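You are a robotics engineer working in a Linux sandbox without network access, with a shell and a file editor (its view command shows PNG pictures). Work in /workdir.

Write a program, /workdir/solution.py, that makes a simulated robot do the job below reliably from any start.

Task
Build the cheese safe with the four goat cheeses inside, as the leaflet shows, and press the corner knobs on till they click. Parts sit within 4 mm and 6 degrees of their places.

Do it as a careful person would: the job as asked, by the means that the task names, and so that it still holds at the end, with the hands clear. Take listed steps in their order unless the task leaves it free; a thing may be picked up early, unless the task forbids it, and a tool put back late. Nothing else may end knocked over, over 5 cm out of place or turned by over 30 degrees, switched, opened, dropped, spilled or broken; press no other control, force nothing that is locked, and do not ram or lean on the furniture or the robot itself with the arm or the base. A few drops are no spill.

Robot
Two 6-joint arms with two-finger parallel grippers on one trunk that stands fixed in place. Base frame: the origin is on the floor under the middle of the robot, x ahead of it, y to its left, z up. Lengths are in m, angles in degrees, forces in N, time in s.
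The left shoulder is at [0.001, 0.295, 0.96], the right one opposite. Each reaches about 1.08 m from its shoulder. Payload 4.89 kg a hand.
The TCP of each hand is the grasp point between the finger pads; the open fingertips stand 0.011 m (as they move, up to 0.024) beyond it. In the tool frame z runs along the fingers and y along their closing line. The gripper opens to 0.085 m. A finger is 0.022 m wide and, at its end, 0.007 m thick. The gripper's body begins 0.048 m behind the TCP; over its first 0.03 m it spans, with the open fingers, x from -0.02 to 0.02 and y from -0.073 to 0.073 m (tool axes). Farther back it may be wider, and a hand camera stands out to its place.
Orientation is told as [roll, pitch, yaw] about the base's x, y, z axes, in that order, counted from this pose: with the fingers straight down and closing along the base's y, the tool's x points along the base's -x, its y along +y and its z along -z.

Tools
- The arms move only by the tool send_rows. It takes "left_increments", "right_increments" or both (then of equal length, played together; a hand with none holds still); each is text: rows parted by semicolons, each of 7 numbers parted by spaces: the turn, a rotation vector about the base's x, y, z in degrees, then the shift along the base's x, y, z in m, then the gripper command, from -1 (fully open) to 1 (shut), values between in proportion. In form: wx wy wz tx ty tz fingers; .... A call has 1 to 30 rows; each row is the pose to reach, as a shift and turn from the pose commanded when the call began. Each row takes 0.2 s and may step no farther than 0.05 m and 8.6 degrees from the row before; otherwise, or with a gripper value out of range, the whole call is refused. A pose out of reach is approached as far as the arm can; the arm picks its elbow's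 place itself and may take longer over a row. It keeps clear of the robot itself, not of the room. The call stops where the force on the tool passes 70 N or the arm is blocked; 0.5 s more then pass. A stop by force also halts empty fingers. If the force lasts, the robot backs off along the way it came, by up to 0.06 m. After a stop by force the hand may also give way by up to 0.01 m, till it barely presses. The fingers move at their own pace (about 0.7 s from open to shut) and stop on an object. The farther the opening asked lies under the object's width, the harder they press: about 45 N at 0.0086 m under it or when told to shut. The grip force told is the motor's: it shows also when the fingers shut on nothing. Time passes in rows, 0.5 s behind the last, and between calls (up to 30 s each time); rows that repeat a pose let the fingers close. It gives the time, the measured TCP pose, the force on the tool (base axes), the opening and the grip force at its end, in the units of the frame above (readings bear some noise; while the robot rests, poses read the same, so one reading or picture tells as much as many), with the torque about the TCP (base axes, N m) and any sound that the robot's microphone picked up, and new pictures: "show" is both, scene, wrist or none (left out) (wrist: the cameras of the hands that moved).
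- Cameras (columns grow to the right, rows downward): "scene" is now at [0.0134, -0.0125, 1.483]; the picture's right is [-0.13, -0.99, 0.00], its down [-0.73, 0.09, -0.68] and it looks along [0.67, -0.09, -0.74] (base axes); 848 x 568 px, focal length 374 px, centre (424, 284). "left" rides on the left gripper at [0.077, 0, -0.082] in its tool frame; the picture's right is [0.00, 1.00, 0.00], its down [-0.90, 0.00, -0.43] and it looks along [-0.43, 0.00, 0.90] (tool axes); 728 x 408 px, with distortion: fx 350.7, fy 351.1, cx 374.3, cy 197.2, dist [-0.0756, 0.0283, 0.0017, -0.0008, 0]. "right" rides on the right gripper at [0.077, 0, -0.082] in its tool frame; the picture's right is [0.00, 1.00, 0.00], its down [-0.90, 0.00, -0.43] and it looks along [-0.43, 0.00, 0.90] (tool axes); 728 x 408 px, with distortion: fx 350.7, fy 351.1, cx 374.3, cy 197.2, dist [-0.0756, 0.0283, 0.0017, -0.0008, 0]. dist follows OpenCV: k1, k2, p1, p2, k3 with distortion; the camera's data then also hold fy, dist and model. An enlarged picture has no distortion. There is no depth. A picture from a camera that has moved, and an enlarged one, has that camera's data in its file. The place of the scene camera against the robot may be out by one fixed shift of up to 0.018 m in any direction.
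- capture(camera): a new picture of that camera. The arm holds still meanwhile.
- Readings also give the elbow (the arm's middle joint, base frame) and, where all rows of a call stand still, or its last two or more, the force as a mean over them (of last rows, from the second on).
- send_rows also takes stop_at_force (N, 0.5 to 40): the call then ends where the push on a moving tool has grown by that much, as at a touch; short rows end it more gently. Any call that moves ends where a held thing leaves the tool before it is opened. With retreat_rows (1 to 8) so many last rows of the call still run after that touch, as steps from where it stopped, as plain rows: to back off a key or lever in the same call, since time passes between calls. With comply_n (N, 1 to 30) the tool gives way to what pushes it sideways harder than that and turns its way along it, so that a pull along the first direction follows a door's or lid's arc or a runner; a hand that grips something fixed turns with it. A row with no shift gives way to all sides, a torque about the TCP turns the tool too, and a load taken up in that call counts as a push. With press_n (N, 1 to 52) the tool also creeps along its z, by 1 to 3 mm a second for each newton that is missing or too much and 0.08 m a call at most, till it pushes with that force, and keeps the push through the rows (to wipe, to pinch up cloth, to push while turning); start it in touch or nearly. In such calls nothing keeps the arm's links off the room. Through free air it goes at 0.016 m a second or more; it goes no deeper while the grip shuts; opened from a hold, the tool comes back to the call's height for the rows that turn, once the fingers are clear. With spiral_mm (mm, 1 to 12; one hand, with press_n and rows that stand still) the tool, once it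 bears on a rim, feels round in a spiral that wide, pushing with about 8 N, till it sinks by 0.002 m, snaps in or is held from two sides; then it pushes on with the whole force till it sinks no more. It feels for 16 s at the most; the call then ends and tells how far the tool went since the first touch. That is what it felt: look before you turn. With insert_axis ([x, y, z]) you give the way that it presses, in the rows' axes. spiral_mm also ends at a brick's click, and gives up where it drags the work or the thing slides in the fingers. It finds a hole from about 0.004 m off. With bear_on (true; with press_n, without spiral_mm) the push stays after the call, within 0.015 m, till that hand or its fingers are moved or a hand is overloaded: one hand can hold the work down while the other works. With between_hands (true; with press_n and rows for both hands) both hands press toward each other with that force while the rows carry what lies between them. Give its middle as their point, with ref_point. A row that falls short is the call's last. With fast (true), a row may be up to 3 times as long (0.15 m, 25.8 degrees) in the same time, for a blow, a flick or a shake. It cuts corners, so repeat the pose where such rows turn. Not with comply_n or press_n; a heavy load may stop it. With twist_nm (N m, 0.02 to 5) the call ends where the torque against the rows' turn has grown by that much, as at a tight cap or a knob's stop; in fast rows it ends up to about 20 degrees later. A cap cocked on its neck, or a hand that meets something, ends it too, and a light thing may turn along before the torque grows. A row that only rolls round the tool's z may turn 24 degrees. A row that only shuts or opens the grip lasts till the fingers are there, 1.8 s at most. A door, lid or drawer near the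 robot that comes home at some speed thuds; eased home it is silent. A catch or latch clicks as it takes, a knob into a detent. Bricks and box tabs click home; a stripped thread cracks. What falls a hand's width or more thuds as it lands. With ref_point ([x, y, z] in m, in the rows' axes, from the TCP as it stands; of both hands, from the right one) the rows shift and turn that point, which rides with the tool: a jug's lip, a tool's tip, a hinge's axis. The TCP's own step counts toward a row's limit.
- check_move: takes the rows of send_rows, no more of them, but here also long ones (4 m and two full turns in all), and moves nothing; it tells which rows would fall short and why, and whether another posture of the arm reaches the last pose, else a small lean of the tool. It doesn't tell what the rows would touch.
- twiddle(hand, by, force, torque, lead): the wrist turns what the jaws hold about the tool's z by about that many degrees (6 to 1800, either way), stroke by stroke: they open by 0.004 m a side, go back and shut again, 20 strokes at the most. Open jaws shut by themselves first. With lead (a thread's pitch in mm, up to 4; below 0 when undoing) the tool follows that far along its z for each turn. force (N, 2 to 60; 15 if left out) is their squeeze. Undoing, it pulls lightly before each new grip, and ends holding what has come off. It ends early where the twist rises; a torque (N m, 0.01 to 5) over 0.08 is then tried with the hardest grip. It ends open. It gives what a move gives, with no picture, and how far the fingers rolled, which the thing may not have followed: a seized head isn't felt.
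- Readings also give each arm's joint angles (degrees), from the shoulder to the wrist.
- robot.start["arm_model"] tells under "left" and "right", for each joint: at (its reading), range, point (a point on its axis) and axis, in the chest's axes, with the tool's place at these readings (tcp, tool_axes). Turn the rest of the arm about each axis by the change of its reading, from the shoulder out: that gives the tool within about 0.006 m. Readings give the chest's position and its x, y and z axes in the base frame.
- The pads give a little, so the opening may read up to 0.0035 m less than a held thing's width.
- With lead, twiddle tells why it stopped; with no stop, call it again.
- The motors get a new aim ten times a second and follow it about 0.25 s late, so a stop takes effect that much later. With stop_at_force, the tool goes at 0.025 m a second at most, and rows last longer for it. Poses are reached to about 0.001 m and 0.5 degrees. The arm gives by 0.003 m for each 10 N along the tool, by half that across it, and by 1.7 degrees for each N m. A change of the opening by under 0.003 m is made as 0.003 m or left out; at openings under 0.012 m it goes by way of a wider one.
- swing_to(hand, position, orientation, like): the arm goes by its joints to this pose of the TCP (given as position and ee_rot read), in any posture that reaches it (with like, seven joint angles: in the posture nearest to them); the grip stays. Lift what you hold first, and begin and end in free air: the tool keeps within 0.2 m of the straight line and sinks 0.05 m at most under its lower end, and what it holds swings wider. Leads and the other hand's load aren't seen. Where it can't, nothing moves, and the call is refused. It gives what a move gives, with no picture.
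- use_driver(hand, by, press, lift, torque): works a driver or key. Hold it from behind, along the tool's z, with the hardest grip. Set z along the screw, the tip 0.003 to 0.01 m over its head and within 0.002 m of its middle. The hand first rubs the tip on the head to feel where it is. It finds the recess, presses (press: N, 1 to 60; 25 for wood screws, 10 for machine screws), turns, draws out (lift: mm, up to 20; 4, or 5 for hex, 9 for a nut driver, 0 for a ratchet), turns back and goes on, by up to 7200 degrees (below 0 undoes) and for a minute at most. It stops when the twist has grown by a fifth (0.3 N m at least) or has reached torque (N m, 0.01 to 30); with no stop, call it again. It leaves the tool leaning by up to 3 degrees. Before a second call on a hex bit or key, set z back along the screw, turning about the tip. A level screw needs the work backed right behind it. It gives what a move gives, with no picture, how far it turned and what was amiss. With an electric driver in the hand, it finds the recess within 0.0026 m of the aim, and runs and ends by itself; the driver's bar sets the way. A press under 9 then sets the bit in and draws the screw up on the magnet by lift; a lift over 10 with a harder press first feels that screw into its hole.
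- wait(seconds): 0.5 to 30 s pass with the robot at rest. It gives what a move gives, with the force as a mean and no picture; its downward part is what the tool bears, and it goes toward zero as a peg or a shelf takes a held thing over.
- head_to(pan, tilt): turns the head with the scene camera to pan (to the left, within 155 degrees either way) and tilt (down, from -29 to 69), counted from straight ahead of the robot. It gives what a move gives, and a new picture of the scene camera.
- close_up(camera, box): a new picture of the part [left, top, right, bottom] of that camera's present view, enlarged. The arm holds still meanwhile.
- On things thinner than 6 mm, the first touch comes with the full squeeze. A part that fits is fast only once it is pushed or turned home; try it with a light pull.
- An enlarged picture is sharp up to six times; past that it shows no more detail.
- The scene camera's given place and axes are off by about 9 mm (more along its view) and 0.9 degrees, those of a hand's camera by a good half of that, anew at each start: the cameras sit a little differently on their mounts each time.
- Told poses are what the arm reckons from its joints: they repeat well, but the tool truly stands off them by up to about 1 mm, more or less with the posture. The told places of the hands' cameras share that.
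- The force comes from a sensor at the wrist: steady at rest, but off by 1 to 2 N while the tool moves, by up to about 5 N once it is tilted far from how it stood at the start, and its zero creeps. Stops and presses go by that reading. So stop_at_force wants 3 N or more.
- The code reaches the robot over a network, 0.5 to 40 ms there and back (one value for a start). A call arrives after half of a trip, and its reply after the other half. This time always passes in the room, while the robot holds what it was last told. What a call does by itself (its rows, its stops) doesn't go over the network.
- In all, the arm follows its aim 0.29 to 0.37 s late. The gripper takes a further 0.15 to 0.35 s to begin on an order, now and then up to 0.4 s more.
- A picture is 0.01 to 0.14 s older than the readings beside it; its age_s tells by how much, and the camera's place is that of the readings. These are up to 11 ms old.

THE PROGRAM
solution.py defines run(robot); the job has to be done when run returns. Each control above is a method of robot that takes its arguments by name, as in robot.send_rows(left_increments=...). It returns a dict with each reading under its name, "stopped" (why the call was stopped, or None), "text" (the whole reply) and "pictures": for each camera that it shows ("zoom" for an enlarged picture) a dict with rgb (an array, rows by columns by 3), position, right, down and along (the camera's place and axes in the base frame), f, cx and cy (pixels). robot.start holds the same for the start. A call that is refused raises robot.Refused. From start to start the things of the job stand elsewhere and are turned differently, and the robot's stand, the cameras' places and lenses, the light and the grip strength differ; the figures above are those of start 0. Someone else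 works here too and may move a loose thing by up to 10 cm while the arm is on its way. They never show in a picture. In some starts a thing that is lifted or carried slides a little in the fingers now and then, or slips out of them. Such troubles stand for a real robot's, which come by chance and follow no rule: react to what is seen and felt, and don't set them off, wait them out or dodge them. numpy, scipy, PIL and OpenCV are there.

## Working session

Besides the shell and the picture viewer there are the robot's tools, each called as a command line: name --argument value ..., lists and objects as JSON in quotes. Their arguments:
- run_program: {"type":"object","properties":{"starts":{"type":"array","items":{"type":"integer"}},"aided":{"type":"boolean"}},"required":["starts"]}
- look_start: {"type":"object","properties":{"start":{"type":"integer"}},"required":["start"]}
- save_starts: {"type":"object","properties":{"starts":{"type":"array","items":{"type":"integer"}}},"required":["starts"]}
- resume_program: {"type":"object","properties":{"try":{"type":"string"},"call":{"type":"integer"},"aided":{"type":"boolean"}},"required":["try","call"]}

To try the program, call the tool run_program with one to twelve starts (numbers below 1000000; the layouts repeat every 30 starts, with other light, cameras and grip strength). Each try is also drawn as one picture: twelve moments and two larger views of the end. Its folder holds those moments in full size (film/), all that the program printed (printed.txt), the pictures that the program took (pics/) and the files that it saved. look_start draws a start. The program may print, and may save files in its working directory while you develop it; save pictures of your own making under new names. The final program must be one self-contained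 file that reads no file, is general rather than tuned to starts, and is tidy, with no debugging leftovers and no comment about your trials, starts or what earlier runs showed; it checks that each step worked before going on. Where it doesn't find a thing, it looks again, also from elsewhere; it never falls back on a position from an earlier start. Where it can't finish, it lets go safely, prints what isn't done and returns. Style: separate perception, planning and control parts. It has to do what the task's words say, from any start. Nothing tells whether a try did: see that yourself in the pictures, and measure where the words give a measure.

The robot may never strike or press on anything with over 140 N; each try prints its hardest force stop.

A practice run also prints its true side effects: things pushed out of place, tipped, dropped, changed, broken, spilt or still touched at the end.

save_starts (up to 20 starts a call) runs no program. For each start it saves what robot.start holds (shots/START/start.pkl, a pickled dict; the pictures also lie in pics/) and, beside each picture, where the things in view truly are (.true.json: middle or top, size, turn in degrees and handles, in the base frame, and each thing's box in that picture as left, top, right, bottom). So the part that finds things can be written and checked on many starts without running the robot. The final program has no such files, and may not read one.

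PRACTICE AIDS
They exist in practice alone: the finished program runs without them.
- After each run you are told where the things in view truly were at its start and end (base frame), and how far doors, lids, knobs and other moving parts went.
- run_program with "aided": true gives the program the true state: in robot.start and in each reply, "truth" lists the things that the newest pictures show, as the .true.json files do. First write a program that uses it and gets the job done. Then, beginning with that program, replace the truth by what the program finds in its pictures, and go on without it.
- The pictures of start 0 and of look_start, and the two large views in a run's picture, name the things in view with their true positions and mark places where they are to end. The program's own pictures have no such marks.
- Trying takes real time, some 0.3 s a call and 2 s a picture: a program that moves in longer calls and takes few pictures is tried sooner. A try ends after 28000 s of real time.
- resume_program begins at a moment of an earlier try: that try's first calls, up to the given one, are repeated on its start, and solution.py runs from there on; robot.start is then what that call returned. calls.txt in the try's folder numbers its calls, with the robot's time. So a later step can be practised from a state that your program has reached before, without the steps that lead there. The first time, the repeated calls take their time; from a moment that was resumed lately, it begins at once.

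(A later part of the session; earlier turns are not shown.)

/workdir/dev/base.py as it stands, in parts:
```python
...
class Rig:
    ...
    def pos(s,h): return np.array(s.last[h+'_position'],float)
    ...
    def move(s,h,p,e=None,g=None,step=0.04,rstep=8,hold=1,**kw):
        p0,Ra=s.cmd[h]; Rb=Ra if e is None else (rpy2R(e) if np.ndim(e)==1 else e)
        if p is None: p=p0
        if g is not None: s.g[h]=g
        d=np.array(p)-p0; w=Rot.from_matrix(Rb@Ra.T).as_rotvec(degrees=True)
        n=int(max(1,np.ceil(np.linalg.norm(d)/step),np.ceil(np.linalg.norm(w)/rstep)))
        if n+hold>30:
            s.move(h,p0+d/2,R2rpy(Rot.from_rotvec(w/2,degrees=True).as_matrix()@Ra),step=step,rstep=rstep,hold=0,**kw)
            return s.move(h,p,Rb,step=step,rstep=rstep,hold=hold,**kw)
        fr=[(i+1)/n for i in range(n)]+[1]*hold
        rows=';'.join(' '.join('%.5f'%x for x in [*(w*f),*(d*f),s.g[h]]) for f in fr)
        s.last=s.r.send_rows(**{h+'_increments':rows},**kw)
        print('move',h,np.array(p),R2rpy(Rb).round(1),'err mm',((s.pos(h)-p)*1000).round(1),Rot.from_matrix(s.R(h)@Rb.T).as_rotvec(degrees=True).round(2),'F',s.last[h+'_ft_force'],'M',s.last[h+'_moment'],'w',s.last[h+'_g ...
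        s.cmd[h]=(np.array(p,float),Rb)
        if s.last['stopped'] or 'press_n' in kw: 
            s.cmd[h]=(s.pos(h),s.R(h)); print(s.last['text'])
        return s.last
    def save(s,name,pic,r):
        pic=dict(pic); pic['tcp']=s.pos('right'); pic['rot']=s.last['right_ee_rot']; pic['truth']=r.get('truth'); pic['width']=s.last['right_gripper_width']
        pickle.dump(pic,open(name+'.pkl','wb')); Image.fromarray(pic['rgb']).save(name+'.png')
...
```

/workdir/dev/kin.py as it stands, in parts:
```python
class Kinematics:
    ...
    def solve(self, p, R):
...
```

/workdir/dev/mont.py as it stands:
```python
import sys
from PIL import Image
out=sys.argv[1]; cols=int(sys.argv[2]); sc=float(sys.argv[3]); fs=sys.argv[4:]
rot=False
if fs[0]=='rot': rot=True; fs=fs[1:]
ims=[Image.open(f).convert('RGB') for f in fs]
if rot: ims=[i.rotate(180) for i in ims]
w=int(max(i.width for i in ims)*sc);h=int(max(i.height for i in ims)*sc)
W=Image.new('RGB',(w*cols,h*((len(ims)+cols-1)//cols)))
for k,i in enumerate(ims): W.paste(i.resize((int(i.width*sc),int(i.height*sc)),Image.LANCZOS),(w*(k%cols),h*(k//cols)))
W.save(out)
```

```bash
cd /workdir; python3 - <<'E'
s=open('dev/base.py').read()
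s=s.replace("        s.last=s.r.send_rows(**{h+'_increments':rows},**kw)\n","        t0=time.time(); ts=s.last['t']; s.last=s.r.send_rows(**{h+'_increments':rows},**kw)\n")
s=s.replace("        print('move',h,","        if s.verbose: print('move %.1f/%.1f'%(time.time()-t0,s.last['t']-ts),h,")
s=s.replace("s.n=0;","s.n=0; s.verbose=True;")
s=s.replace("if s.last['stopped'] or 'press_n' in kw: ","if s.last['stopped'] or 'press_n' in kw or np.linalg.norm(s.pos(h)-p)>0.004: ")
s=s.replace("print(s.last['text'])","print('   >>',[l for l in s.last['text'].split('\\n') if not l.startswith(('left_','right_','chest','head','t:'))])")
open('dev/base.py','w').write(s)
E
cat > dev/e4.py <<'E'
def run(robot):
    g=Rig(robot); K=Kinematics(robot.start,'right'); T0=time.time()
    fl=[t for t in robot.start['truth'] if t['name']=='cheese safe floor'][0]
    O=np.array([*fl['centre'][:2],0.742]); a=np.radians(fl['yaw'])
    U=np.array([np.cos(a),np.sin(a),0]);V=np.array([-np.sin(a),np.cos(a),0]);Z=np.array([0,0,1.])
    W=lambda u,v,z:O+u*U+v*V+z*Z
    known=[]
    def chk(tag,r):
        for t in r.get('truth') or []:
            if not any(k['name']==t['name'] and np.linalg.norm(np.subtract(k['centre'],t['centre']))<0.003 for k in known):
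                known.append(t); d=np.array(t['centre'])-O
                if tag: print('NEW',tag,t['name'],np.array([d@U,d@V,d[2]]),t['yaw'],t['tilt'])
    def cap(n,cam='right'):
        t0=time.time(); r=robot.capture(camera=cam); g.save(n,r['pictures'][cam],r); chk(n,r)
        if n in('s0','scene'): print('capture',time.time()-t0)
    chk('',robot.start)
    g.move('left',[0.45,0.35,1.1]); g.verbose=False
    cap('scene','scene')
    g.move('right',W(-0.3,0.0,0.28),[0,15,45]); cap('s0')
    g.move('right',W(0.0,-0.02,0.26),[0,0,45]); cap('s1')
    g.move('right',W(0.2,-0.12,0.26),[0,-10,10]); cap('s2')
    for n,p,e in [('rack',W(-0.3,0.105,0.1),[0,0,45]),('ch1',W(0.15,-0.125,0.05),[0,0,45]),('ch2',W(0.23,-0.125,0.05),[0,0,45]),('ch3',W(0.30,-0.125,0.05),[0,-20,20]),('ch4',W(0.37,-0.125,0.05),[0,-30,10]),
                  ('post',W(0.145,-0.035,0.19),[0,0,45]),('pan',W(-0.305,-0.06,0.15),[0,0,45]),('knob',W(-0.14,-0.08,0.06),[0,0,45])]:
        q=g.cmd['right'][0].copy(); 
        if not n.startswith('ch') or n=='ch1':
            q[2]=0.742+0.21; q[:2]=K.base[:2]+(q[:2]-K.base[:2])*min(1,0.86/np.linalg.norm(q[:2]-K.base[:2])); g.move('right',q,hold=0)
            q=p.copy(); q[2]=0.742+0.21; g.move('right',q,e,hold=0)
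        g.move('right',p,e); cap(n)
    print('total',time.time()-T0,g.last['t'])
E
cat dev/base.py dev/kin.py dev/e4.py > solution.py
```

```text
(no output)
```

run_program --starts '[101,102,103,104,105,106]' --aided true

```text
start 101: the program ran to its end; ended at 44 s after 34 calls; force stops 0; side effects: none; picture: runs/006_start101/film.png
truly, at the start (base frame, m): cheese safe floor middle [0.803, -0.259, 0.757], turned -44.0 degrees; drying rack middle [0.66, 0.025, 0.776], turned -44.0 degrees; goat cheese middle [0.838, -0.439, 0.753], turned -44.0 degrees; goat cheese middle [0.896, -0.494, 0.753], turned -44.0 degrees; goat cheese middle [0.954, -0.55, 0.753], turned -44.0 degrees; goat cheese middle [1.011, -0.605, 0.753], turned -44.0 degrees; grooved post middle [0.883, -0.385, 0.82], turned -44.0 degrees; grooved post middle [0.923, -0.423, 0.82], turned -44.0 degrees; grooved post middle [0.925, -0.342, 0.82], turned -44.0 degrees; grooved post middle [0.965, -0.38, 0.82], turned -44.0 degrees; gauze panel middle [0.459, -0.014, 0.801], turned 46.0 degrees; gauze panel middle [0.499, -0.053, 0.801], turned 46.0 degrees; gauze panel middle [0.54, -0.092, 0.801], turned 46.0 degrees; front panel middle [0.584, -0.134, 0.801], turned 46.0 degrees; safe roof middle [1.083, -0.459, 0.762], turned -44.0 degrees; corner knob middle [0.588, -0.202, 0.753], turned -44.0 degrees
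truly, at the end (base frame, m): cheese safe floor middle [0.803, -0.259, 0.757], turned -44.0 degrees; drying rack middle [0.66, 0.025, 0.776], turned -44.0 degrees; goat cheese middle [0.838, -0.439, 0.753], turned -44.0 degrees; goat cheese middle [0.896, -0.494, 0.753], turned -44.0 degrees; goat cheese middle [0.954, -0.55, 0.753], turned -44.0 degrees; goat cheese middle [1.011, -0.605, 0.753], turned -44.0 degrees; grooved post middle [0.883, -0.385, 0.82], turned -44.0 degrees; grooved post middle [0.923, -0.423, 0.82], turned -44.0 degrees; grooved post middle [0.965, -0.38, 0.82], turned -44.0 degrees; gauze panel middle [0.459, -0.014, 0.801], turned 46.0 degrees; gauze panel middle [0.499, -0.053, 0.801], turned 46.0 degrees; gauze panel middle [0.54, -0.092, 0.801], turned 46.0 degrees; front panel middle [0.584, -0.134, 0.801], turned 46.0 degrees; safe roof middle [1.083, -0.459, 0.762], turned -44.0 degrees; corner knob middle [0.588, -0.202, 0.753], turned -44.0 degrees; corner knob middle [0.627, -0.24, 0.753], turned -44.0 degrees
move 5.4/2.7 left [0.45 0.35 1.1 ] [0. 0. 0.] err mm [-0.5 -0.1  0. ] [-0.1  0.   0. ] F [0.3, -0.8, 0.1] M [0.12, 0.02, -0.02] w 0.0853 0.1 None J [-9.7, -16.3, 0.0, 110.1, 93.8, 89.9, -9.7]
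capture 4.264148235321045
capture 2.6839287281036377
total 131.8092896938324 44.2

start 102: the program ran to its end; ended at 44 s after 34 calls; force stops 0; side effects: none; picture: runs/006_start102/film.png
truly, at the start (base frame, m): cheese safe floor middle [0.816, -0.263, 0.757], turned -45.0 degrees; drying rack middle [0.676, 0.023, 0.776], turned -45.0 degrees; goat cheese middle [0.849, -0.443, 0.753], turned -45.0 degrees; goat cheese middle [0.905, -0.499, 0.753], turned -45.0 degrees; goat cheese middle [0.962, -0.555, 0.753], turned -45.0 degrees; goat cheese middle [1.019, -0.612, 0.753], turned -45.0 degrees; grooved post middle [0.894, -0.39, 0.82], turned -45.0 degrees; grooved post middle [0.933, -0.428, 0.82], turned -45.0 degrees; grooved post middle [0.936, -0.347, 0.82], turned -45.0 degrees; grooved post middle [0.976, -0.386, 0.82], turned -45.0 degrees; gauze panel middle [0.475, -0.013, 0.801], turned 45.0 degrees; gauze panel middle [0.515, -0.052, 0.801], turned 45.0 degrees; gauze panel middle [0.555, -0.092, 0.801], turned 45.0 degrees; front panel middle [0.598, -0.134, 0.801], turned 45.0 degrees; safe roof middle [1.093, -0.466, 0.762], turned -45.0 degrees; corner knob middle [0.601, -0.202, 0.753], turned -45.0 degrees
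truly, at the end (base frame, m): cheese safe floor middle [0.816, -0.263, 0.757], turned -45.0 degrees; drying rack middle [0.676, 0.023, 0.776], turned -45.0 degrees; goat cheese middle [0.849, -0.443, 0.753], turned -45.0 degrees; goat cheese middle [0.905, -0.499, 0.753], turned -45.0 degrees; goat cheese middle [0.962, -0.555, 0.753], turned -45.0 degrees; goat cheese middle [1.019, -0.612, 0.753], turned -45.0 degrees; grooved post middle [0.894, -0.39, 0.82], turned -45.0 degrees; grooved post middle [0.933, -0.428, 0.82], turned -45.0 degrees; grooved post middle [0.976, -0.386, 0.82], turned -45.0 degrees; gauze panel middle [0.475, -0.013, 0.801], turned 45.0 degrees; gauze panel middle [0.515, -0.052, 0.801], turned 45.0 degrees; gauze panel middle [0.555, -0.092, 0.801], turned 45.0 degrees; front panel middle [0.598, -0.134, 0.801], turned 45.0 degrees; safe roof middle [1.093, -0.466, 0.762], turned -45.0 degrees; corner knob middle [0.601, -0.202, 0.753], turned -45.0 degrees; corner knob middle [0.64, -0.241, 0.753], turned -45.0 degrees
move 7.2/2.9 left [0.45 0.35 1.1 ] [0. 0. 0.] err mm [ 0.  -0.5  0.3] [-0.1  0.   0. ] F [-0.2, -0.5, -0.4] M [0.05, -0.03, -0.01] w 0.0852 0.0 None J [-9.6, -16.2, 0.0, 109.9, 93.8, 89.9, -9.6]
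capture 4.761317729949951
capture 2.631281852722168
total 132.62164616584778 43.7

start 103: the program ran to its end; ended at 46 s after 34 calls; force stops 0; side effects: none; picture: runs/006_start103/film.png
truly, at the start (base frame, m): cheese safe floor middle [0.816, -0.279, 0.757], turned -45.0 degrees; drying rack middle [0.678, 0.007, 0.776], turned -45.0 degrees; goat cheese middle [0.848, -0.459, 0.753], turned -45.0 degrees; goat cheese middle [0.904, -0.516, 0.753], turned -45.0 degrees; goat cheese middle [0.961, -0.572, 0.753], turned -45.0 degrees; goat cheese middle [1.017, -0.629, 0.753], turned -45.0 degrees; grooved post middle [0.894, -0.406, 0.82], turned -45.0 degrees; grooved post middle [0.932, -0.445, 0.82], turned -45.0 degrees; grooved post middle [0.936, -0.364, 0.82], turned -45.0 degrees; grooved post middle [0.975, -0.403, 0.82], turned -45.0 degrees; gauze panel middle [0.476, -0.027, 0.801], turned 45.0 degrees; gauze panel middle [0.516, -0.067, 0.801], turned 45.0 degrees; gauze panel middle [0.556, -0.106, 0.801], turned 45.0 degrees; front panel middle [0.599, -0.15, 0.801], turned 45.0 degrees; safe roof middle [1.092, -0.484, 0.762], turned -45.0 degrees; corner knob middle [0.601, -0.217, 0.753], turned -45.0 degrees
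truly, at the end (base frame, m): cheese safe floor middle [0.816, -0.279, 0.757], turned -45.0 degrees; drying rack middle [0.678, 0.007, 0.776], turned -45.0 degrees; goat cheese middle [0.848, -0.459, 0.753], turned -45.0 degrees; goat cheese middle [0.904, -0.516, 0.753], turned -45.0 degrees; goat cheese middle [0.961, -0.572, 0.753], turned -45.0 degrees; goat cheese middle [1.017, -0.629, 0.753], turned -45.0 degrees; grooved post middle [0.894, -0.406, 0.82], turned -45.0 degrees; grooved post middle [0.932, -0.445, 0.82], turned -45.0 degrees; grooved post middle [0.936, -0.364, 0.82], turned -45.0 degrees; grooved post middle [0.975, -0.403, 0.82], turned -45.0 degrees; gauze panel middle [0.476, -0.027, 0.801], turned 45.0 degrees; gauze panel middle [0.516, -0.067, 0.801], turned 45.0 degrees; gauze panel middle [0.556, -0.106, 0.801], turned 45.0 degrees; front panel middle [0.599, -0.15, 0.801], turned 45.0 degrees; safe roof middle [1.092, -0.484, 0.762], turned -45.0 degrees; corner knob middle [0.601, -0.217, 0.753], turned -45.0 degrees
move 9.3/2.7 left [0.45 0.35 1.1 ] [0. 0. 0.] err mm [-0.3 -0.3 -0.5] [-0.1  0.   0. ] F [-0.2, 0.3, 0.5] M [-0.04, -0.04, 0.0] w 0.0851 0.1 None J [-9.6, -16.2, 0.0, 110.1, 93.9, 89.9, -9.6]
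capture 3.664170026779175
capture 2.840099334716797
total 148.18936038017273 46.0

start 104: the program ran to its end; ended at 42 s after 34 calls; force stops 0; side effects: none; picture: runs/006_start104/film.png
truly, at the start (base frame, m): cheese safe floor middle [0.816, -0.284, 0.757], turned -45.0 degrees; drying rack middle [0.679, 0.002, 0.776], turned -45.0 degrees; goat cheese middle [0.848, -0.465, 0.753], turned -45.0 degrees; goat cheese middle [0.904, -0.522, 0.753], turned -45.0 degrees; goat cheese middle [0.961, -0.578, 0.753], turned -45.0 degrees; goat cheese middle [1.017, -0.635, 0.753], turned -45.0 degrees; grooved post middle [0.894, -0.412, 0.82], turned -45.0 degrees; grooved post middle [0.933, -0.451, 0.82], turned -45.0 degrees; grooved post middle [0.936, -0.37, 0.82], turned -45.0 degrees; grooved post middle [0.975, -0.409, 0.82], turned -45.0 degrees; gauze panel middle [0.477, -0.032, 0.801], turned 45.0 degrees; gauze panel middle [0.517, -0.072, 0.801], turned 45.0 degrees; gauze panel middle [0.556, -0.111, 0.801], turned 45.0 degrees; front panel middle [0.599, -0.155, 0.801], turned 45.0 degrees; safe roof middle [1.092, -0.49, 0.762], turned -45.0 degrees; corner knob middle [0.602, -0.223, 0.753], turned -45.0 degrees
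truly, at the end (base frame, m): cheese safe floor middle [0.816, -0.284, 0.757], turned -45.0 degrees; drying rack middle [0.679, 0.002, 0.776], turned -45.0 degrees; goat cheese middle [0.848, -0.465, 0.753], turned -45.0 degrees; grooved post middle [0.894, -0.412, 0.82], turned -45.0 degrees; grooved post middle [0.933, -0.451, 0.82], turned -45.0 degrees; grooved post middle [0.936, -0.37, 0.82], turned -45.0 degrees; gauze panel middle [0.477, -0.032, 0.801], turned 45.0 degrees; gauze panel middle [0.517, -0.072, 0.801], turned 45.0 degrees; gauze panel middle [0.556, -0.111, 0.801], turned 45.0 degrees; front panel middle [0.599, -0.155, 0.801], turned 45.0 degrees; safe roof middle [1.092, -0.49, 0.762], turned -45.0 degrees; corner knob middle [0.602, -0.223, 0.753], turned -45.0 degrees; corner knob middle [0.641, -0.262, 0.753], turned -45.0 degrees; corner knob middle [0.645, -0.18, 0.753], turned -45.0 degrees; corner knob middle [0.683, -0.219, 0.753], turned -45.0 degrees; grey parts board middle [0.83, -0.27, 0.744], turned -45.0 degrees
move 7.5/2.9 left [0.45 0.35 1.1 ] [0. 0. 0.] err mm [ 0.1 -0.2 -0.5] [-0.1 -0.1 -0. ] F [0.3, -0.5, 0.0] M [0.08, 0.05, 0.0] w 0.0851 0.1 None J [-9.6, -16.2, 0.0, 110.1, 94.0, 89.9, -9.6]
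capture 3.4551262855529785
capture 2.6798949241638184
total 131.03869938850403 41.8

start 105: the program ran to its end; ended at 43 s after 34 calls; force stops 0; side effects: none; picture: runs/006_start105/film.png
truly, at the start (base frame, m): cheese safe floor middle [0.816, -0.261, 0.757], turned -45.0 degrees; drying rack middle [0.68, 0.027, 0.776], turned -45.0 degrees; goat cheese middle [0.847, -0.441, 0.753], turned -45.0 degrees; goat cheese middle [0.903, -0.498, 0.753], turned -45.0 degrees; goat cheese middle [0.959, -0.555, 0.753], turned -45.0 degrees; goat cheese middle [1.016, -0.612, 0.753], turned -45.0 degrees; grooved post middle [0.893, -0.388, 0.82], turned -45.0 degrees; grooved post middle [0.932, -0.428, 0.82], turned -45.0 degrees; grooved post middle [0.936, -0.346, 0.82], turned -45.0 degrees; grooved post middle [0.975, -0.385, 0.82], turned -45.0 degrees; gauze panel middle [0.478, -0.007, 0.801], turned 45.0 degrees; gauze panel middle [0.518, -0.047, 0.801], turned 45.0 degrees; gauze panel middle [0.557, -0.086, 0.801], turned 45.0 degrees; front panel middle [0.6, -0.13, 0.801], turned 45.0 degrees; safe roof middle [1.091, -0.467, 0.762], turned -45.0 degrees; corner knob middle [0.602, -0.198, 0.753], turned -45.0 degrees
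truly, at the end (base frame, m): cheese safe floor middle [0.816, -0.261, 0.757], turned -45.0 degrees; drying rack middle [0.68, 0.027, 0.776], turned -45.0 degrees; goat cheese middle [0.847, -0.441, 0.753], turned -45.0 degrees; goat cheese middle [0.903, -0.498, 0.753], turned -45.0 degrees; goat cheese middle [0.959, -0.555, 0.753], turned -45.0 degrees; goat cheese middle [1.016, -0.612, 0.753], turned -45.0 degrees; grooved post middle [0.893, -0.388, 0.82], turned -45.0 degrees; grooved post middle [0.932, -0.428, 0.82], turned -45.0 degrees; grooved post middle [0.936, -0.346, 0.82], turned -45.0 degrees; grooved post middle [0.975, -0.385, 0.82], turned -45.0 degrees; gauze panel middle [0.478, -0.007, 0.801], turned 45.0 degrees; gauze panel middle [0.518, -0.047, 0.801], turned 45.0 degrees; gauze panel middle [0.557, -0.086, 0.801], turned 45.0 degrees; front panel middle [0.6, -0.13, 0.801], turned 45.0 degrees; safe roof middle [1.091, -0.467, 0.762], turned -45.0 degrees; corner knob middle [0.602, -0.198, 0.753], turned -45.0 degrees
move 5.9/2.5 left [0.45 0.35 1.1 ] [-0.1 -0.1 -0. ] err mm [-0.7  0.1  0.3] [0. 0. 0.] F [1.9, 0.3, -1.2] M [-0.04, 0.24, -0.01] w 0.0853 0.0 None J [-9.7, -16.3, 0.0, 110.1, 93.9, 89.9, -9.7]
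capture 4.123389005661011
capture 2.9525952339172363
total 135.1841950416565 43.0

start 106: the program ran to its end; ended at 43 s after 34 calls; force stops 0; side effects: none; picture: runs/006_start106/film.png
truly, at the start (base frame, m): cheese safe floor middle [0.826, -0.294, 0.757], turned -45.0 degrees; drying rack middle [0.687, -0.008, 0.776], turned -45.0 degrees; goat cheese middle [0.859, -0.474, 0.753], turned -45.0 degrees; goat cheese middle [0.916, -0.53, 0.753], turned -45.0 degrees; goat cheese middle [0.972, -0.586, 0.753], turned -45.0 degrees; goat cheese middle [1.029, -0.643, 0.753], turned -45.0 degrees; grooved post middle [0.905, -0.421, 0.82], turned -45.0 degrees; grooved post middle [0.944, -0.459, 0.82], turned -45.0 degrees; grooved post middle [0.947, -0.378, 0.82], turned -45.0 degrees; grooved post middle [0.986, -0.417, 0.82], turned -45.0 degrees; gauze panel middle [0.486, -0.043, 0.801], turned 45.0 degrees; gauze panel middle [0.526, -0.083, 0.801], turned 45.0 degrees; gauze panel middle [0.565, -0.122, 0.801], turned 45.0 degrees; front panel middle [0.609, -0.165, 0.801], turned 45.0 degrees; safe roof middle [1.103, -0.498, 0.762], turned -45.0 degrees; corner knob middle [0.612, -0.233, 0.753], turned -45.0 degrees
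truly, at the end (base frame, m): cheese safe floor middle [0.826, -0.294, 0.757], turned -45.0 degrees; drying rack middle [0.687, -0.008, 0.776], turned -45.0 degrees; goat cheese middle [0.859, -0.474, 0.753], turned -45.0 degrees; grooved post middle [0.905, -0.421, 0.82], turned -45.0 degrees; grooved post middle [0.944, -0.459, 0.82], turned -45.0 degrees; grooved post middle [0.947, -0.378, 0.82], turned -45.0 degrees; grooved post middle [0.986, -0.417, 0.82], turned -45.0 degrees; gauze panel middle [0.486, -0.043, 0.801], turned 45.0 degrees; gauze panel middle [0.526, -0.083, 0.801], turned 45.0 degrees; gauze panel middle [0.565, -0.122, 0.801], turned 45.0 degrees; front panel middle [0.609, -0.165, 0.801], turned 45.0 degrees; safe roof middle [1.103, -0.498, 0.762], turned -45.0 degrees; corner knob middle [0.612, -0.233, 0.753], turned -45.0 degrees; corner knob middle [0.651, -0.272, 0.753], turned -45.0 degrees; corner knob middle [0.654, -0.19, 0.753], turned -45.0 degrees; corner knob middle [0.693, -0.229, 0.753], turned -45.0 degrees
move 5.8/2.9 left [0.45 0.35 1.1 ] [0. 0. 0.] err mm [ 0.1 -0.9  0. ] [-0.1  0.   0. ] F [1.0, -0.1, 0.5] M [0.01, 0.11, -0.01] w 0.0853 0.2 None J [-9.5, -16.2, 0.0, 110.0, 93.9, 89.9, -9.5]
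capture 2.6893906593322754
capture 2.279381513595581
total 127.21739363670349 42.8
```

```bash
cd /workdir; for d in $(ls -d runs/* | tail -6); do echo $d; cut -c1-200 $d/printed.txt | grep -v 'corner knob \[-0.1[49]'; done
```

```text
runs/006_start101
move 5.4/2.7 left [0.45 0.35 1.1 ] [0. 0. 0.] err mm [-0.5 -0.1  0. ] [-0.1  0.   0. ] F [0.3, -0.8, 0.1] M [0.12, 0.02, -0.02] w 0.0853 0.1 None J [-9.7, -16.3, 0.0, 110.1, 93.8, 89.9, -9.7]
capture 4.264148235321045
capture 2.6839287281036377
total 131.8092896938324 44.2
runs/006_start102
move 7.2/2.9 left [0.45 0.35 1.1 ] [0. 0. 0.] err mm [ 0.  -0.5  0.3] [-0.1  0.   0. ] F [-0.2, -0.5, -0.4] M [0.05, -0.03, -0.01] w 0.0852 0.0 None J [-9.6, -16.2, 0.0, 109.9, 93.8, 89.9, -9.6]
capture 4.761317729949951
capture 2.631281852722168
total 132.62164616584778 43.7
runs/006_start103
move 9.3/2.7 left [0.45 0.35 1.1 ] [0. 0. 0.] err mm [-0.3 -0.3 -0.5] [-0.1  0.   0. ] F [-0.2, 0.3, 0.5] M [-0.04, -0.04, 0.0] w 0.0851 0.1 None J [-9.6, -16.2, 0.0, 110.1, 93.9, 89.9, -9.6]
capture 3.664170026779175
capture 2.840099334716797
total 148.18936038017273 46.0
runs/006_start104
move 7.5/2.9 left [0.45 0.35 1.1 ] [0. 0. 0.] err mm [ 0.1 -0.2 -0.5] [-0.1 -0.1 -0. ] F [0.3, -0.5, 0.0] M [0.08, 0.05, 0.0] w 0.0851 0.1 None J [-9.6, -16.2, 0.0, 110.1, 94.0, 89.9, -9.6]
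capture 3.4551262855529785
capture 2.6798949241638184
total 131.03869938850403 41.8
runs/006_start105
move 5.9/2.5 left [0.45 0.35 1.1 ] [-0.1 -0.1 -0. ] err mm [-0.7  0.1  0.3] [0. 0. 0.] F [1.9, 0.3, -1.2] M [-0.04, 0.24, -0.01] w 0.0853 0.0 None J [-9.7, -16.3, 0.0, 110.1, 93.9, 89.9, -9.7]
capture 4.123389005661011
capture 2.9525952339172363
total 135.1841950416565 43.0
runs/006_start106
move 5.8/2.9 left [0.45 0.35 1.1 ] [0. 0. 0.] err mm [ 0.1 -0.9  0. ] [-0.1  0.   0. ] F [1.0, -0.1, 0.5] M [0.01, 0.11, -0.01] w 0.0853 0.2 None J [-9.5, -16.2, 0.0, 110.0, 93.9, 89.9, -9.5]
capture 2.6893906593322754
capture 2.279381513595581
total 127.21739363670349 42.8
```

```bash
cd /workdir; R=runs/006_start; python3 dev/mont.py view/m1.png 3 0.8 ${R}101/s{0,1,2}.png ${R}103/s{0,1,2}.png ${R}105/s{0,1,2}.png ${R}106/{ch1,ch4,post}.png ${R}104/{rack,pan,knob}.png
```

```text
(no output)
```

View /workdir/view/m1.png

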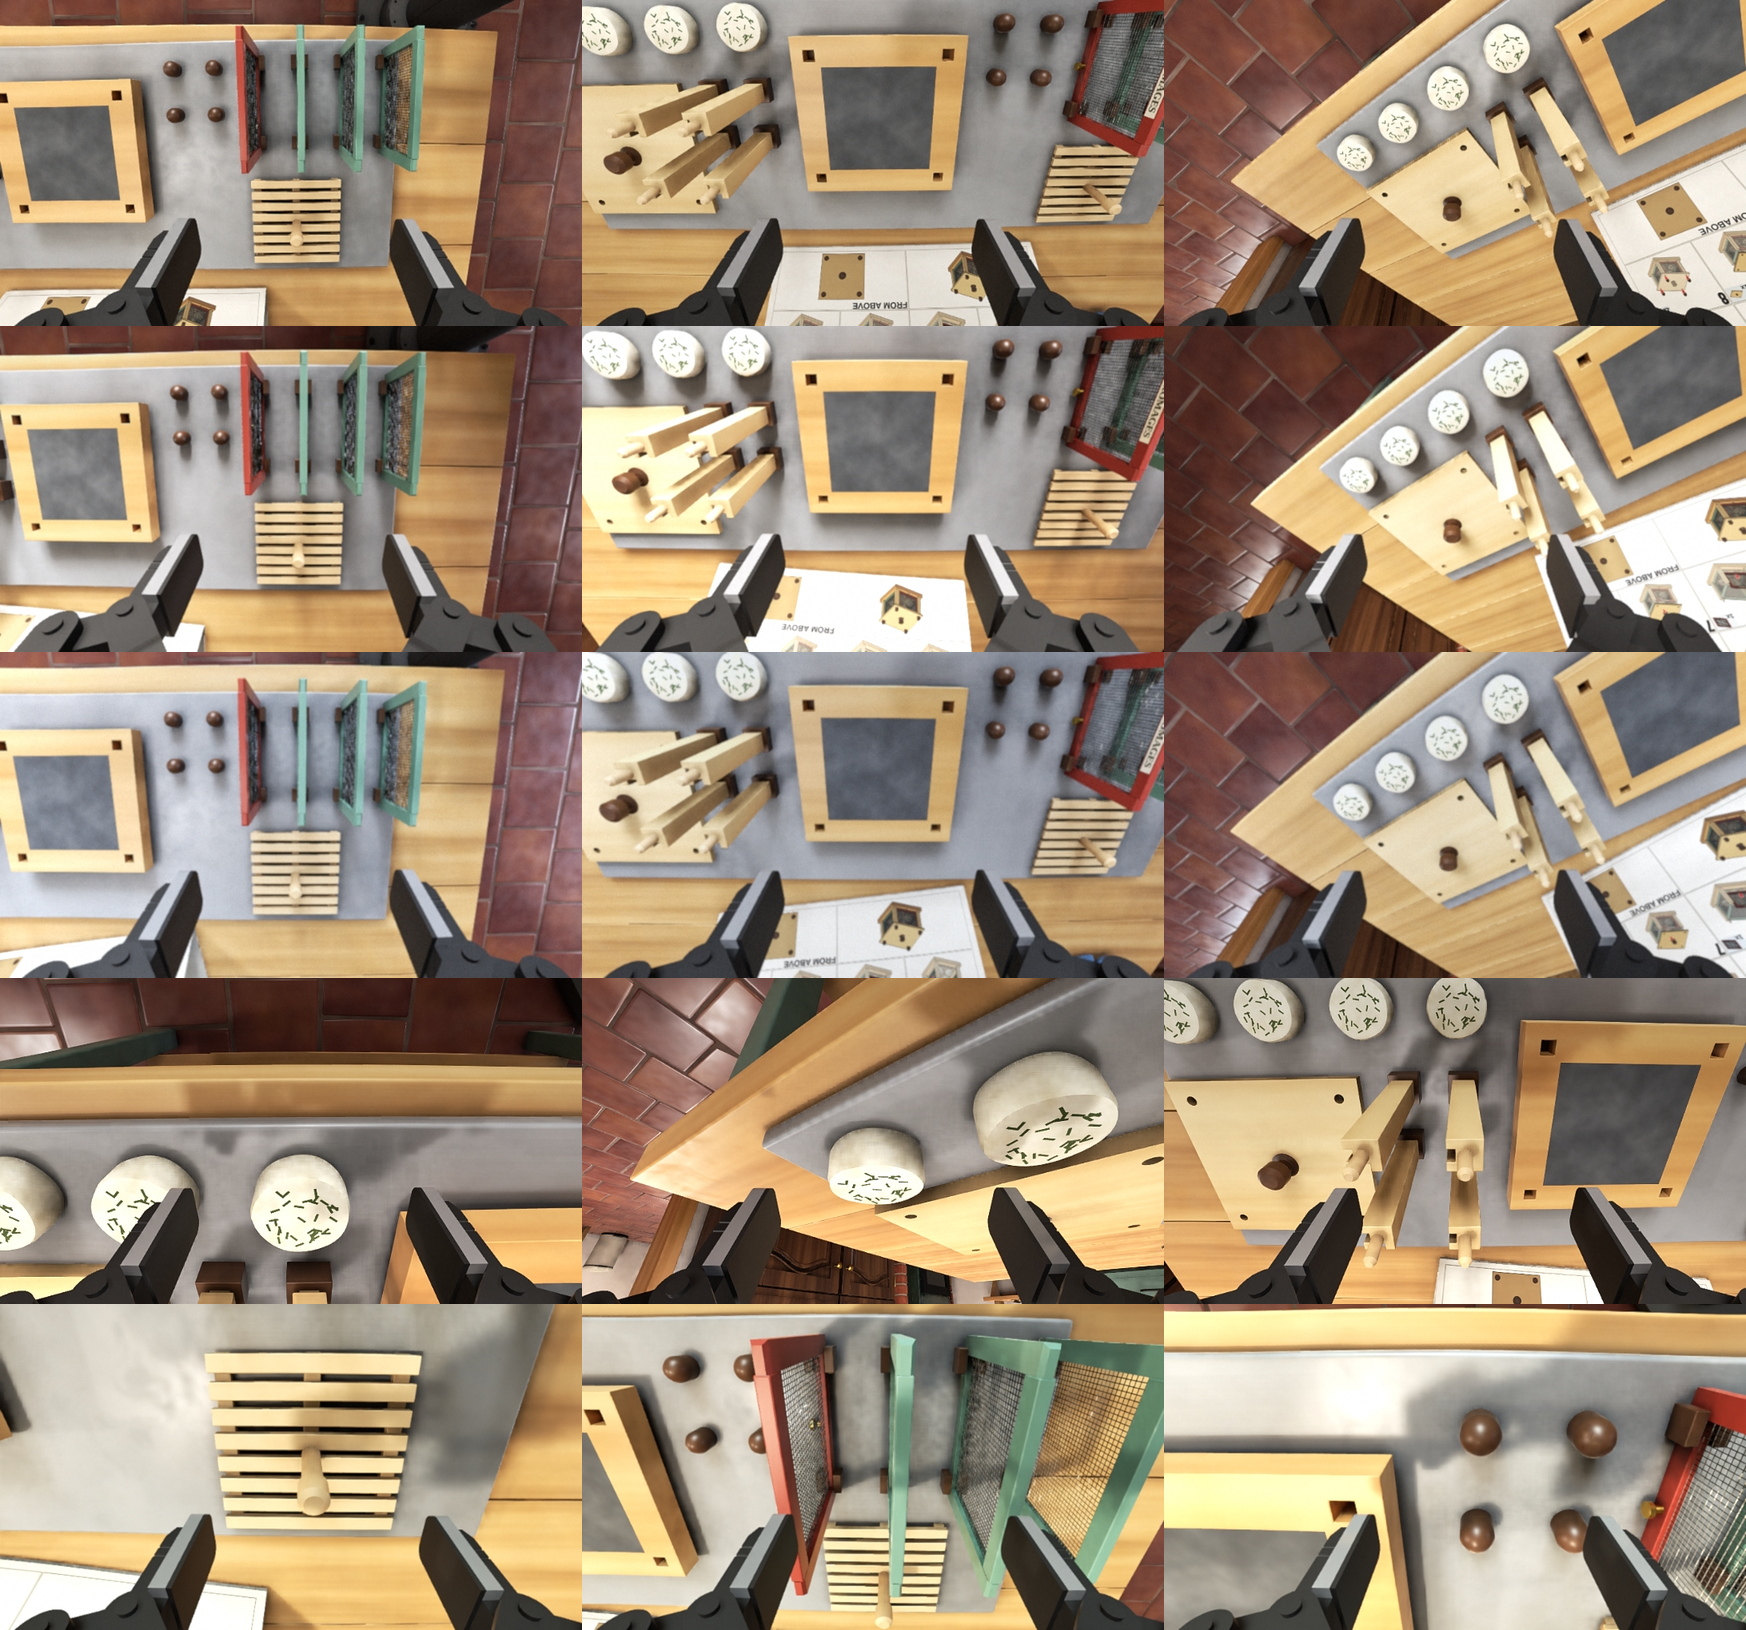

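```bash
cd /workdir; mkdir -p src; cat > src/00_head.py <<'E'
"""Builds the cheese safe of the leaflet with the right arm.

The program has four parts: geometry (the shapes of the kit and of the hand), perception (finding
and measuring things in pictures), planning (grasps and collision-free paths) and control (moving
the arm and carrying out the leaflet's steps). Lengths are in metres, angles in degrees, forces in
newtons; a pose is a 4 x 4 matrix in the base frame unless its name says otherwise.
"""

import functools
import itertools
from dataclasses import dataclass, field

import cv2
import numpy as np
from scipy import ndimage
from scipy.spatial import ConvexHull
from scipy.spatial.transform import Rotation

E
cat > src/10_geom.py <<'E'
# ======================================================================================
# Geometry
# ======================================================================================

X, Y, Z = np.eye(3)


def unit(vector):
    return vector / np.maximum(np.linalg.norm(vector, axis=-1, keepdims=True), 1e-12)


def frame(rotation, position):
    result = np.eye(4)
    result[:3, :3] = rotation
    result[:3, 3] = position
    return result


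def shift(vector):
    return frame(np.eye(3), vector)


def turn(rotation_vector):
    return frame(Rotation.from_rotvec(rotation_vector, degrees=True).as_matrix(), (0, 0, 0))


def inverse(pose):
    return frame(pose[:3, :3].T, -pose[:3, :3].T @ pose[:3, 3])


def apply(pose, points):
    return np.asarray(points) @ pose[:3, :3].T + pose[:3, 3]


def difference(start, end):
    """The turn and the shift, both about the base's axes, that lead from one pose to another."""
    rotation = Rotation.from_matrix(end[:3, :3] @ start[:3, :3].T)
    return rotation.as_rotvec(degrees=True), end[:3, 3] - start[:3, 3]


def displaced(pose, rotation_vector, vector):
    return frame(turn(rotation_vector)[:3, :3] @ pose[:3, :3], pose[:3, 3] + vector)


def yaw_of(pose):
    return np.degrees(np.arctan2(pose[1, 0], pose[0, 0]))


def angle_between(first, second):
    return np.degrees(np.arccos(np.clip(unit(first) @ unit(second), -1, 1)))


class Solid:
    """The convex hull of some points."""

    def __init__(self, points):
        hull = ConvexHull(points)
        self.corners = hull.points[hull.vertices]
        self.planes = np.unique(hull.equations.round(7), axis=0)
        self.centre = self.corners.mean(axis=0)
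        self.radius = np.linalg.norm(self.corners - self.centre, axis=1).max()
        normals = hull.equations[:, :3]
        self.edges = np.array([
            [*hull.points[np.delete(hull.simplices[face], corner)], normals[face], normals[other]]
            for face in range(len(normals)) for corner, other in enumerate(hull.neighbors[face])
            if other > face and normals[face] @ normals[other] < 0.9999])

    def gap(self, points):
        """How far points lie outside (a lower bound; negative inside)."""
        return (points @ self.planes[:, :3].T + self.planes[:, 3]).max(axis=-1)

    def hides(self, points, eye, skin):
        """Whether the solid, shrunk by skin, stands between each point and the eye."""
        height = points @ self.planes[:, :3].T + self.planes[:, 3] + skin
        rate = (eye - points) @ self.planes[:, :3].T
        crossing = -height / np.where(np.abs(rate) < 1e-12, 1e-12, rate)
        enter = np.where(rate < 0, crossing, 0).max(axis=1).clip(0)
        return enter < np.where(rate >= 0, crossing, 1).min(axis=1).clip(max=1)


def box(xs, ys, zs):
    return Solid(list(itertools.product(xs, ys, zs)))


def circle(radius, height, centre=(0, 0), sides=32):
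    angles = np.arange(sides) * 2 * np.pi / sides
    return np.c_[centre[0] + radius * np.cos(angles), centre[1] + radius * np.sin(angles),
                 np.full(sides, height)]


def square(half, height, centre=(0, 0)):
    return np.array([[centre[0] + a * half, centre[1] + b * half, height]
                     for a, b in ((1, 1), (-1, 1), (-1, -1), (1, -1))])


def turned_solid(*profile):
    """A convex solid of revolution from (radius, height) pairs."""
    return Solid(np.vstack([circle(radius, height) for radius, height in profile]))


class Shape:
    """A union of solids, with marks (closed lines) on faces that look up."""

    PIECE = 0.002

    def __init__(self, solids, marks=()):
        self.solids = solids
        self.marks = marks
        self.corners = np.vstack([solid.corners for solid in solids])
        self.centre = (self.corners.min(axis=0) + self.corners.max(axis=0)) / 2
        self.radius = np.linalg.norm(self.corners - self.centre, axis=1).max()

    def gap(self, points):
        return np.min([solid.gap(points) for solid in self.solids], axis=0)

    def _cut(self, edges):
        pieces = []
        for start, end, first, second in edges:
            count = int(np.ceil(np.linalg.norm(end - start) / self.PIECE))
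            knots = np.linspace(start, end, count + 1)
            pieces += [[a, b, first, second] for a, b in zip(knots, knots[1:])]
        return np.array(pieces).reshape(-1, 4, 3)

    @functools.cached_property
    def pieces(self):
        """Short pieces of the union's edges and marks: two ends and two face normals each."""
        pieces = self._cut(np.vstack([solid.edges for solid in self.solids]))
        middle, first, second = pieces[:, :2].mean(axis=1), pieces[:, 2], pieces[:, 3]
        beside = [self.gap(middle + 1e-4 * unit(way)) < 0
                  for way in (first - 0.5 * second, second - 0.5 * first, first + second)]
        real = (beside[0] == beside[1]) & ~beside[2]
        lines = [[a, b, Z, Z] for mark in self.marks for a, b in zip(mark, np.roll(mark, 1, axis=0))]
        return np.vstack([pieces[real], self._cut(lines)])

    @functools.cached_property
    def sharp(self):
        cosine = np.einsum("ij,ij->i", self.pieces[:, 2], self.pieces[:, 3])
        return (cosine < 0.8) | (cosine > 0.99999)

    def outline(self, eye):
        """The ends of the pieces that show as lines from the eye, given in the shape's frame."""
        facing = np.einsum("ij,ikj->ik", eye - self.pieces[:, 0], self.pieces[:, 2:]) > 0
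        shown = (facing[:, 0] != facing[:, 1]) | (facing[:, 0] & self.sharp)
        return self.pieces[shown, 0], self.pieces[shown, 1]

    def hides(self, points, eye, skin):
        hidden = np.zeros(len(points), bool)
        sight = unit(points - eye)
        for solid in self.solids:
            near = np.linalg.norm(np.cross(sight, solid.centre - eye), axis=1) < solid.radius - skin
            near &= ~hidden
            if near.any():
                hidden[near] = solid.hides(points[near], eye, skin)
        return hidden


E
cat > src/30_view.py <<'E'
# ======================================================================================
# Perception
# ======================================================================================

class View:
    """A picture, its camera, and the hand that stood in front of the camera."""

    def __init__(self, picture, mount=np.eye(4), hand=()):
        self.rgb = np.asarray(picture["rgb"], np.float32)
        axes = np.column_stack([picture["right"], picture["down"], picture["along"]])
        self.told = frame(Rotation.from_matrix(axes).as_matrix(), picture["position"])
        self.mount = mount
        self.hand = list(hand)
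        self.focal = np.array([picture["f"], picture.get("fy", picture["f"])])
        self.middle = np.array([picture["cx"], picture["cy"]]) - 0.5
        self.distortion = picture.get("dist")
        self.size = np.array(self.rgb.shape[1::-1])

    @property
    def pose(self):
        return self.told @ self.mount

    def pixels(self, local):
        """Pixels of points in the camera's frame; far outside the picture where it can't see them."""
        depth = np.maximum(local[..., 2], 1e-3)
        x, y = (local[..., 0] / depth).clip(-2, 2), (local[..., 1] / depth).clip(-2, 2)
        if self.distortion is not None:
            k1, k2, p1, p2, k3 = self.distortion
            r2 = x * x + y * y
            scale = 1 + r2 * (k1 + r2 * (k2 + r2 * k3))
            x, y = (x * scale + 2 * p1 * x * y + p2 * (r2 + 2 * x * x),
                    y * scale + p1 * (r2 + 2 * y * y) + 2 * p2 * x * y)
        pixels = np.stack([x, y], axis=-1) * self.focal + self.middle
        return np.where(local[..., 2:] > 0.01, pixels, -1e4)

    def project(self, points):
        return self.pixels(apply(inverse(self.pose), points))

    def contains(self, pixels, border=3):
        return ((pixels >= border) & (pixels <= self.size - 1 - border)).all(axis=-1)

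    def hidden(self, points, bodies):
        """Whether the hand or one of the bodies, (shape, pose) pairs, hides each point."""
        hidden = np.zeros(len(points), bool)
        for shape, pose in [*self.hand, *bodies]:
            back = inverse(pose)
            hidden |= shape.hides(apply(back, points), apply(back, self.pose[:3, 3]), -0.001)
        return hidden

    @functools.cached_property
    def channels(self):
        """Brightness and two colour differences; a shadow's edge shows little in the latter."""
        red, green, blue = np.moveaxis(self.rgb, -1, 0)
        return np.dstack([(red + green + blue) / 3, red - green, green - blue])


class EdgeSamples:
    """Points on a shape's visible outline, and the picture's edges on a line across each."""

    STEP = 0.5
    WEAKEST = 1.2

    def __init__(self, view, shape, pose, others, reach, count=400):
        self.view = view
        eye = apply(inverse(pose), view.pose[:3, 3])
        starts, ends = shape.outline(eye)
        from_px, to_px = view.project(apply(pose, starts)), view.project(apply(pose, ends))
        lengths = np.linalg.norm(to_px - from_px, axis=1) * view.contains(from_px) * view.contains(to_px)
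        totals = np.cumsum(lengths)
        marks = np.arange(1.0, totals[-1], max(3.0, totals[-1] / count))
        index = np.searchsorted(totals, marks)
        share = ((totals[index] - marks) / lengths[index])[:, None]
        points = ends[index] + share * (starts[index] - ends[index])
        shown = ~shape.hides(points, eye, 1e-4) & ~view.hidden(apply(pose, points), others)
        self.points = points[shown]
        along = unit(to_px - from_px)[index[shown]]
        self.normals = along[:, ::-1] * (1, -1)
        self.origins = view.project(apply(pose, self.points))
        if len(self.points):
            distance = np.linalg.norm(self.points - eye, axis=1).mean()
            self.pixel = distance / view.focal[0]
            self._scan(along, min(60.0, reach / self.pixel + 2.0))

    def _scan(self, along, span):
        """Finds the colour steps on each line: their offsets in pixels and their strengths."""
        steps = np.arange(-int(span / self.STEP) - 6, int(span / self.STEP) + 7) * self.STEP
        lines = self.origins[:, None] + steps[:, None] * self.normals[:, None]
        profile = np.mean([
            cv2.remap(self.view.channels, (lines + side * along[:, None]).astype(np.float32), None,
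                      cv2.INTER_CUBIC, borderMode=cv2.BORDER_REPLICATE)
            for side in (-1.5, 0.0, 1.5)], axis=0)
        slope = ndimage.gaussian_filter1d(profile, 1.5, axis=1, order=1) / self.STEP
        slope = np.linalg.norm(slope, axis=2)[:, 5:-5]
        before, here, after = slope[:, :-2], slope[:, 1:-1], slope[:, 2:]
        peak = (here > before) & (here >= after) & (here > self.WEAKEST)
        bend = np.minimum(before - 2 * here + after, -1e-6)
        self.offsets = steps[6:-6] + self.STEP * (0.5 * (before - after) / bend).clip(-1, 1)
        self.strengths = peak * here / (here + 6.0)

    def predicted(self, pose, camera=None):
        """Where the points fall on their lines for another pose of the shape or the camera."""
        camera = self.view.pose if camera is None else camera
        pixels = self.view.pixels(apply(inverse(camera) @ pose, self.points))
        return np.einsum("ij,ij->i", pixels - self.origins, self.normals)

    def match(self, predicted, width):
        """The miss to the likeliest edge of each point, and how far that edge is trusted."""
        misses = self.offsets - predicted[:, None]
        likely = self.strengths * np.exp(-0.5 * (misses / width) ** 2)
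        best = np.arange(len(misses)), likely.argmax(axis=1)
        return misses[best], likely[best]


def adjust(sample, place, spread, reaches):
    """Finds the parameters that bring outlines onto the pictures' edges.

    sample(parameters, reach) gives EdgeSamples, place(parameters, samples) their predicted offsets,
    and spread is each parameter's standard deviation about zero. Returns the parameters, the share
    of outline points that lie on an edge, and the number of points.
    """
    spread = np.asarray(spread, float)
    free = np.flatnonzero(spread)
    values = np.zeros(len(spread))
    for reach in reaches:
        groups = [group for group in sample(values, reach) if len(group.points) > 4]
        if not groups:
            return values, 0.0, 0
        slopes = []
        for group in groups:
            base = place(values, group)
            slopes.append(np.column_stack([
                (place(values + 0.01 * spread * np.eye(len(spread))[k], group) - base) / 0.01
                for k in free]))
        for narrowing in (0.6, 0.6, 0.45, 0.45, 0.3, 0.3, 0.2, 0.2):
            normal, pull = np.eye(len(free)), -values[free] / spread[free]
            for group, slope in zip(groups, slopes):
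                width = max(1.0, narrowing * reach / group.pixel)
                misses, trust = group.match(place(values, group), width)
                weights = trust / (4 * width ** 2)
                normal += slope.T @ (slope * weights[:, None])
                pull += slope.T @ (misses * weights)
            values[free] += np.linalg.solve(normal, pull) * spread[free]
    hits = []
    for group in groups:
        width = max(1.0, 0.0004 / group.pixel)
        misses, trust = group.match(place(values, group), width)
        hits.append((np.abs(misses) < width) & (trust > 0.12))
    hits = np.concatenate(hits)
    return values, hits.mean(), len(hits)


@dataclass
class Fit:
    pose: np.ndarray
    quality: float
    support: int


def fit_shape(shape, guess, views, spread, others=(), axes=None, reaches=(0.005, 0.002, 0.001)):
    """Refines a pose. spread holds its three shifts and three turns about axes (or its own)."""
    axes = guess if axes is None else axes
    relative = inverse(axes) @ guess

    def posed(values):
        return axes @ shift(values[:3]) @ turn(values[3:]) @ relative

    values, quality, support = adjust(
        lambda values, reach: [EdgeSamples(view, shape, posed(values), others, reach) for view in views],
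        lambda values, group: group.predicted(posed(values)), spread, reaches)
    return Fit(posed(values), quality, support)


E
cat > dev/tools.py <<'E'
import pickle,glob,sys,time,os
from PIL import Image
np.set_printoptions(precision=4,suppress=True,linewidth=200)
def loadpic(p): return pickle.load(open(p,'rb'))
def overlay(view,bodies,name=None,scale=2,others=(),crop=None):
    im=cv2.resize(view.rgb.astype(np.uint8),None,fx=scale,fy=scale,interpolation=cv2.INTER_CUBIC)
    for sh,T in bodies:
        e=EdgeSamples(view,sh,T,others,0.001,count=600)
        if not len(e.points): continue
        m,t=e.match(np.zeros(len(e.points)),max(1,0.0004/e.pixel))
        for o,mm,tt in zip(e.origins,m,t):
            c=(0,255,0) if tt>0.12 and abs(mm)<max(1,0.0004/e.pixel) else (255,0,255)
            cv2.circle(im,tuple(np.round(((o+0.5)*scale-0.5)*16).astype(int)),12,c,-1,cv2.LINE_AA,4)
    if crop: im=im[crop[1]*scale:crop[3]*scale,crop[0]*scale:crop[2]*scale]
    if name: Image.fromarray(im).save(name)
    return im
def sheet(ims,cols,name):
    h=max(i.shape[0] for i in ims);w=max(i.shape[1] for i in ims);rows=(len(ims)+cols-1)//cols
    W=np.zeros((h*rows,w*cols,3),np.uint8)
    for k,i in enumerate(ims): W[h*(k//cols):h*(k//cols)+i.shape[0],w*(k%cols):w*(k%cols)+i.shape[1]]=i
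    Image.fromarray(W).save(name)
def backproject(view,px,z):
    xy=(np.array(px,float)-view.middle)/view.focal
    if view.distortion is not None:
        xy=cv2.undistortPoints(xy.reshape(-1,1,2),np.eye(3),np.array(view.distortion)).reshape(xy.shape)
    d=np.concatenate([xy,np.ones(xy.shape[:-1]+(1,))],-1)@view.pose[:3,:3].T
    o=view.pose[:3,3]
    return o+d*((z-o[2])/d[...,2:])
def rectify(view,T,xr,yr,res):
    xs=np.arange(*xr,res);ys=np.arange(*yr,res)[::-1]
    P=np.dstack([*np.meshgrid(xs,ys),np.zeros((len(ys),len(xs)))])
    return cv2.remap(view.rgb,view.project(apply(T,P)).astype(np.float32),None,cv2.INTER_CUBIC).clip(0,255).astype(np.uint8)
E
cat > dev/t1.py <<'E'
exec(''.join(open(f).read() for f in ['src/00_head.py','src/10_geom.py','src/30_view.py','dev/tools.py']))
def floor(sl=0.062,hp=0.075,hh=0.007,top=0.03,half=0.095):
    return Shape([box((-half,half),(-half,half),(0,0.03))],[square(sl,top)]+[square(hh,0.03,(a*hp,b*hp)) for a in(1,-1) for b in (1,-1)])
T0=shift([0.829,-0.267,0.742])@turn([0,0,-45])
V=[View(loadpic(f'runs/005_start0/cal{k}.pkl')) for k in range(8)]
VZ=[View(loadpic(f'runs/005_start0/calz{k}.pkl')) for k in range(8)]
sh=floor()
for v in V+VZ:
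    t0=time.time();f=fit_shape(sh,T0,[v],[.01,.01,.01,2,2,3],reaches=(0.012,0.005,0.002,0.001))
    w,d=difference(T0,f.pose);print(d*1000,w,round(f.quality,2),f.support,round(time.time()-t0,2))
f=fit_shape(sh,T0,[V[0]],[.01,.01,.01,2,2,3],reaches=(0.012,0.005,0.002,0.001))
f2=fit_shape(sh,T0,[VZ[0]],[.01,.01,.01,2,2,3],reaches=(0.012,0.005,0.002,0.001))
sheet([overlay(V[0],[(sh,f.pose)],crop=(180,0,560,408)),overlay(VZ[0],[(sh,f2.pose)],crop=(130,0,600,408))],2,'view/m1.png')
E
python3 dev/t1.py
```

```text
[ 0.6929 -5.2354 -4.4108] [ 0.0805  0.3838 -0.0371] 0.87 400 0.03
[ 3.5443  2.939  -4.3855] [-0.2725  0.1621 -0.0513] 0.87 400 0.02
[ 1.5346 -4.7743 -4.0784] [-0.2112  0.5273 -0.1054] 0.87 400 0.02
[-5.6985 -4.5651 -3.7512] [ 0.0709  0.135  -0.2539] 0.88 400 0.02
[-6.2772  4.4909 -3.4878] [ 0.3388  0.3961 -0.3113] 0.84 400 0.02
[-5.3688  5.4976 -2.8932] [ 0.9721  0.2372 -0.1433] 0.86 400 0.02
[-6.8574 -3.4344 -3.32  ] [ 0.0298  0.5011 -0.1859] 0.9 400 0.02
[-0.7305 -5.7532 -3.999 ] [ 0.4302 -0.1318 -0.0532] 0.9 400 0.02
[ 0.8142 -4.9041 -4.9028] [ 0.0508  0.0958 -0.0581] 0.65 400 0.02
[ 3.561   2.9286 -4.5459] [-0.2618  0.1943  0.011 ] 0.58 400 0.02
[ 1.4241 -4.7698 -4.374 ] [-0.5609  0.3    -0.1298] 0.55 400 0.02
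[-5.5804 -4.5259 -4.1665] [ 0.082   0.0751 -0.2111] 0.7 400 0.02
[-6.1842  4.2782 -3.7797] [ 0.6365  1.2825 -0.5035] 0.62 400 0.02
[-5.2365  5.4429 -3.1802] [ 1.2726  0.9883 -0.2132] 0.66 400 0.02
[-6.8481 -3.2949 -3.737 ] [-0.4684  0.6771 -0.1989] 0.6 400 0.02
[-0.4392 -5.5109 -4.3592] [ 0.2947 -0.606  -0.0845] 0.67 400 0.02
```

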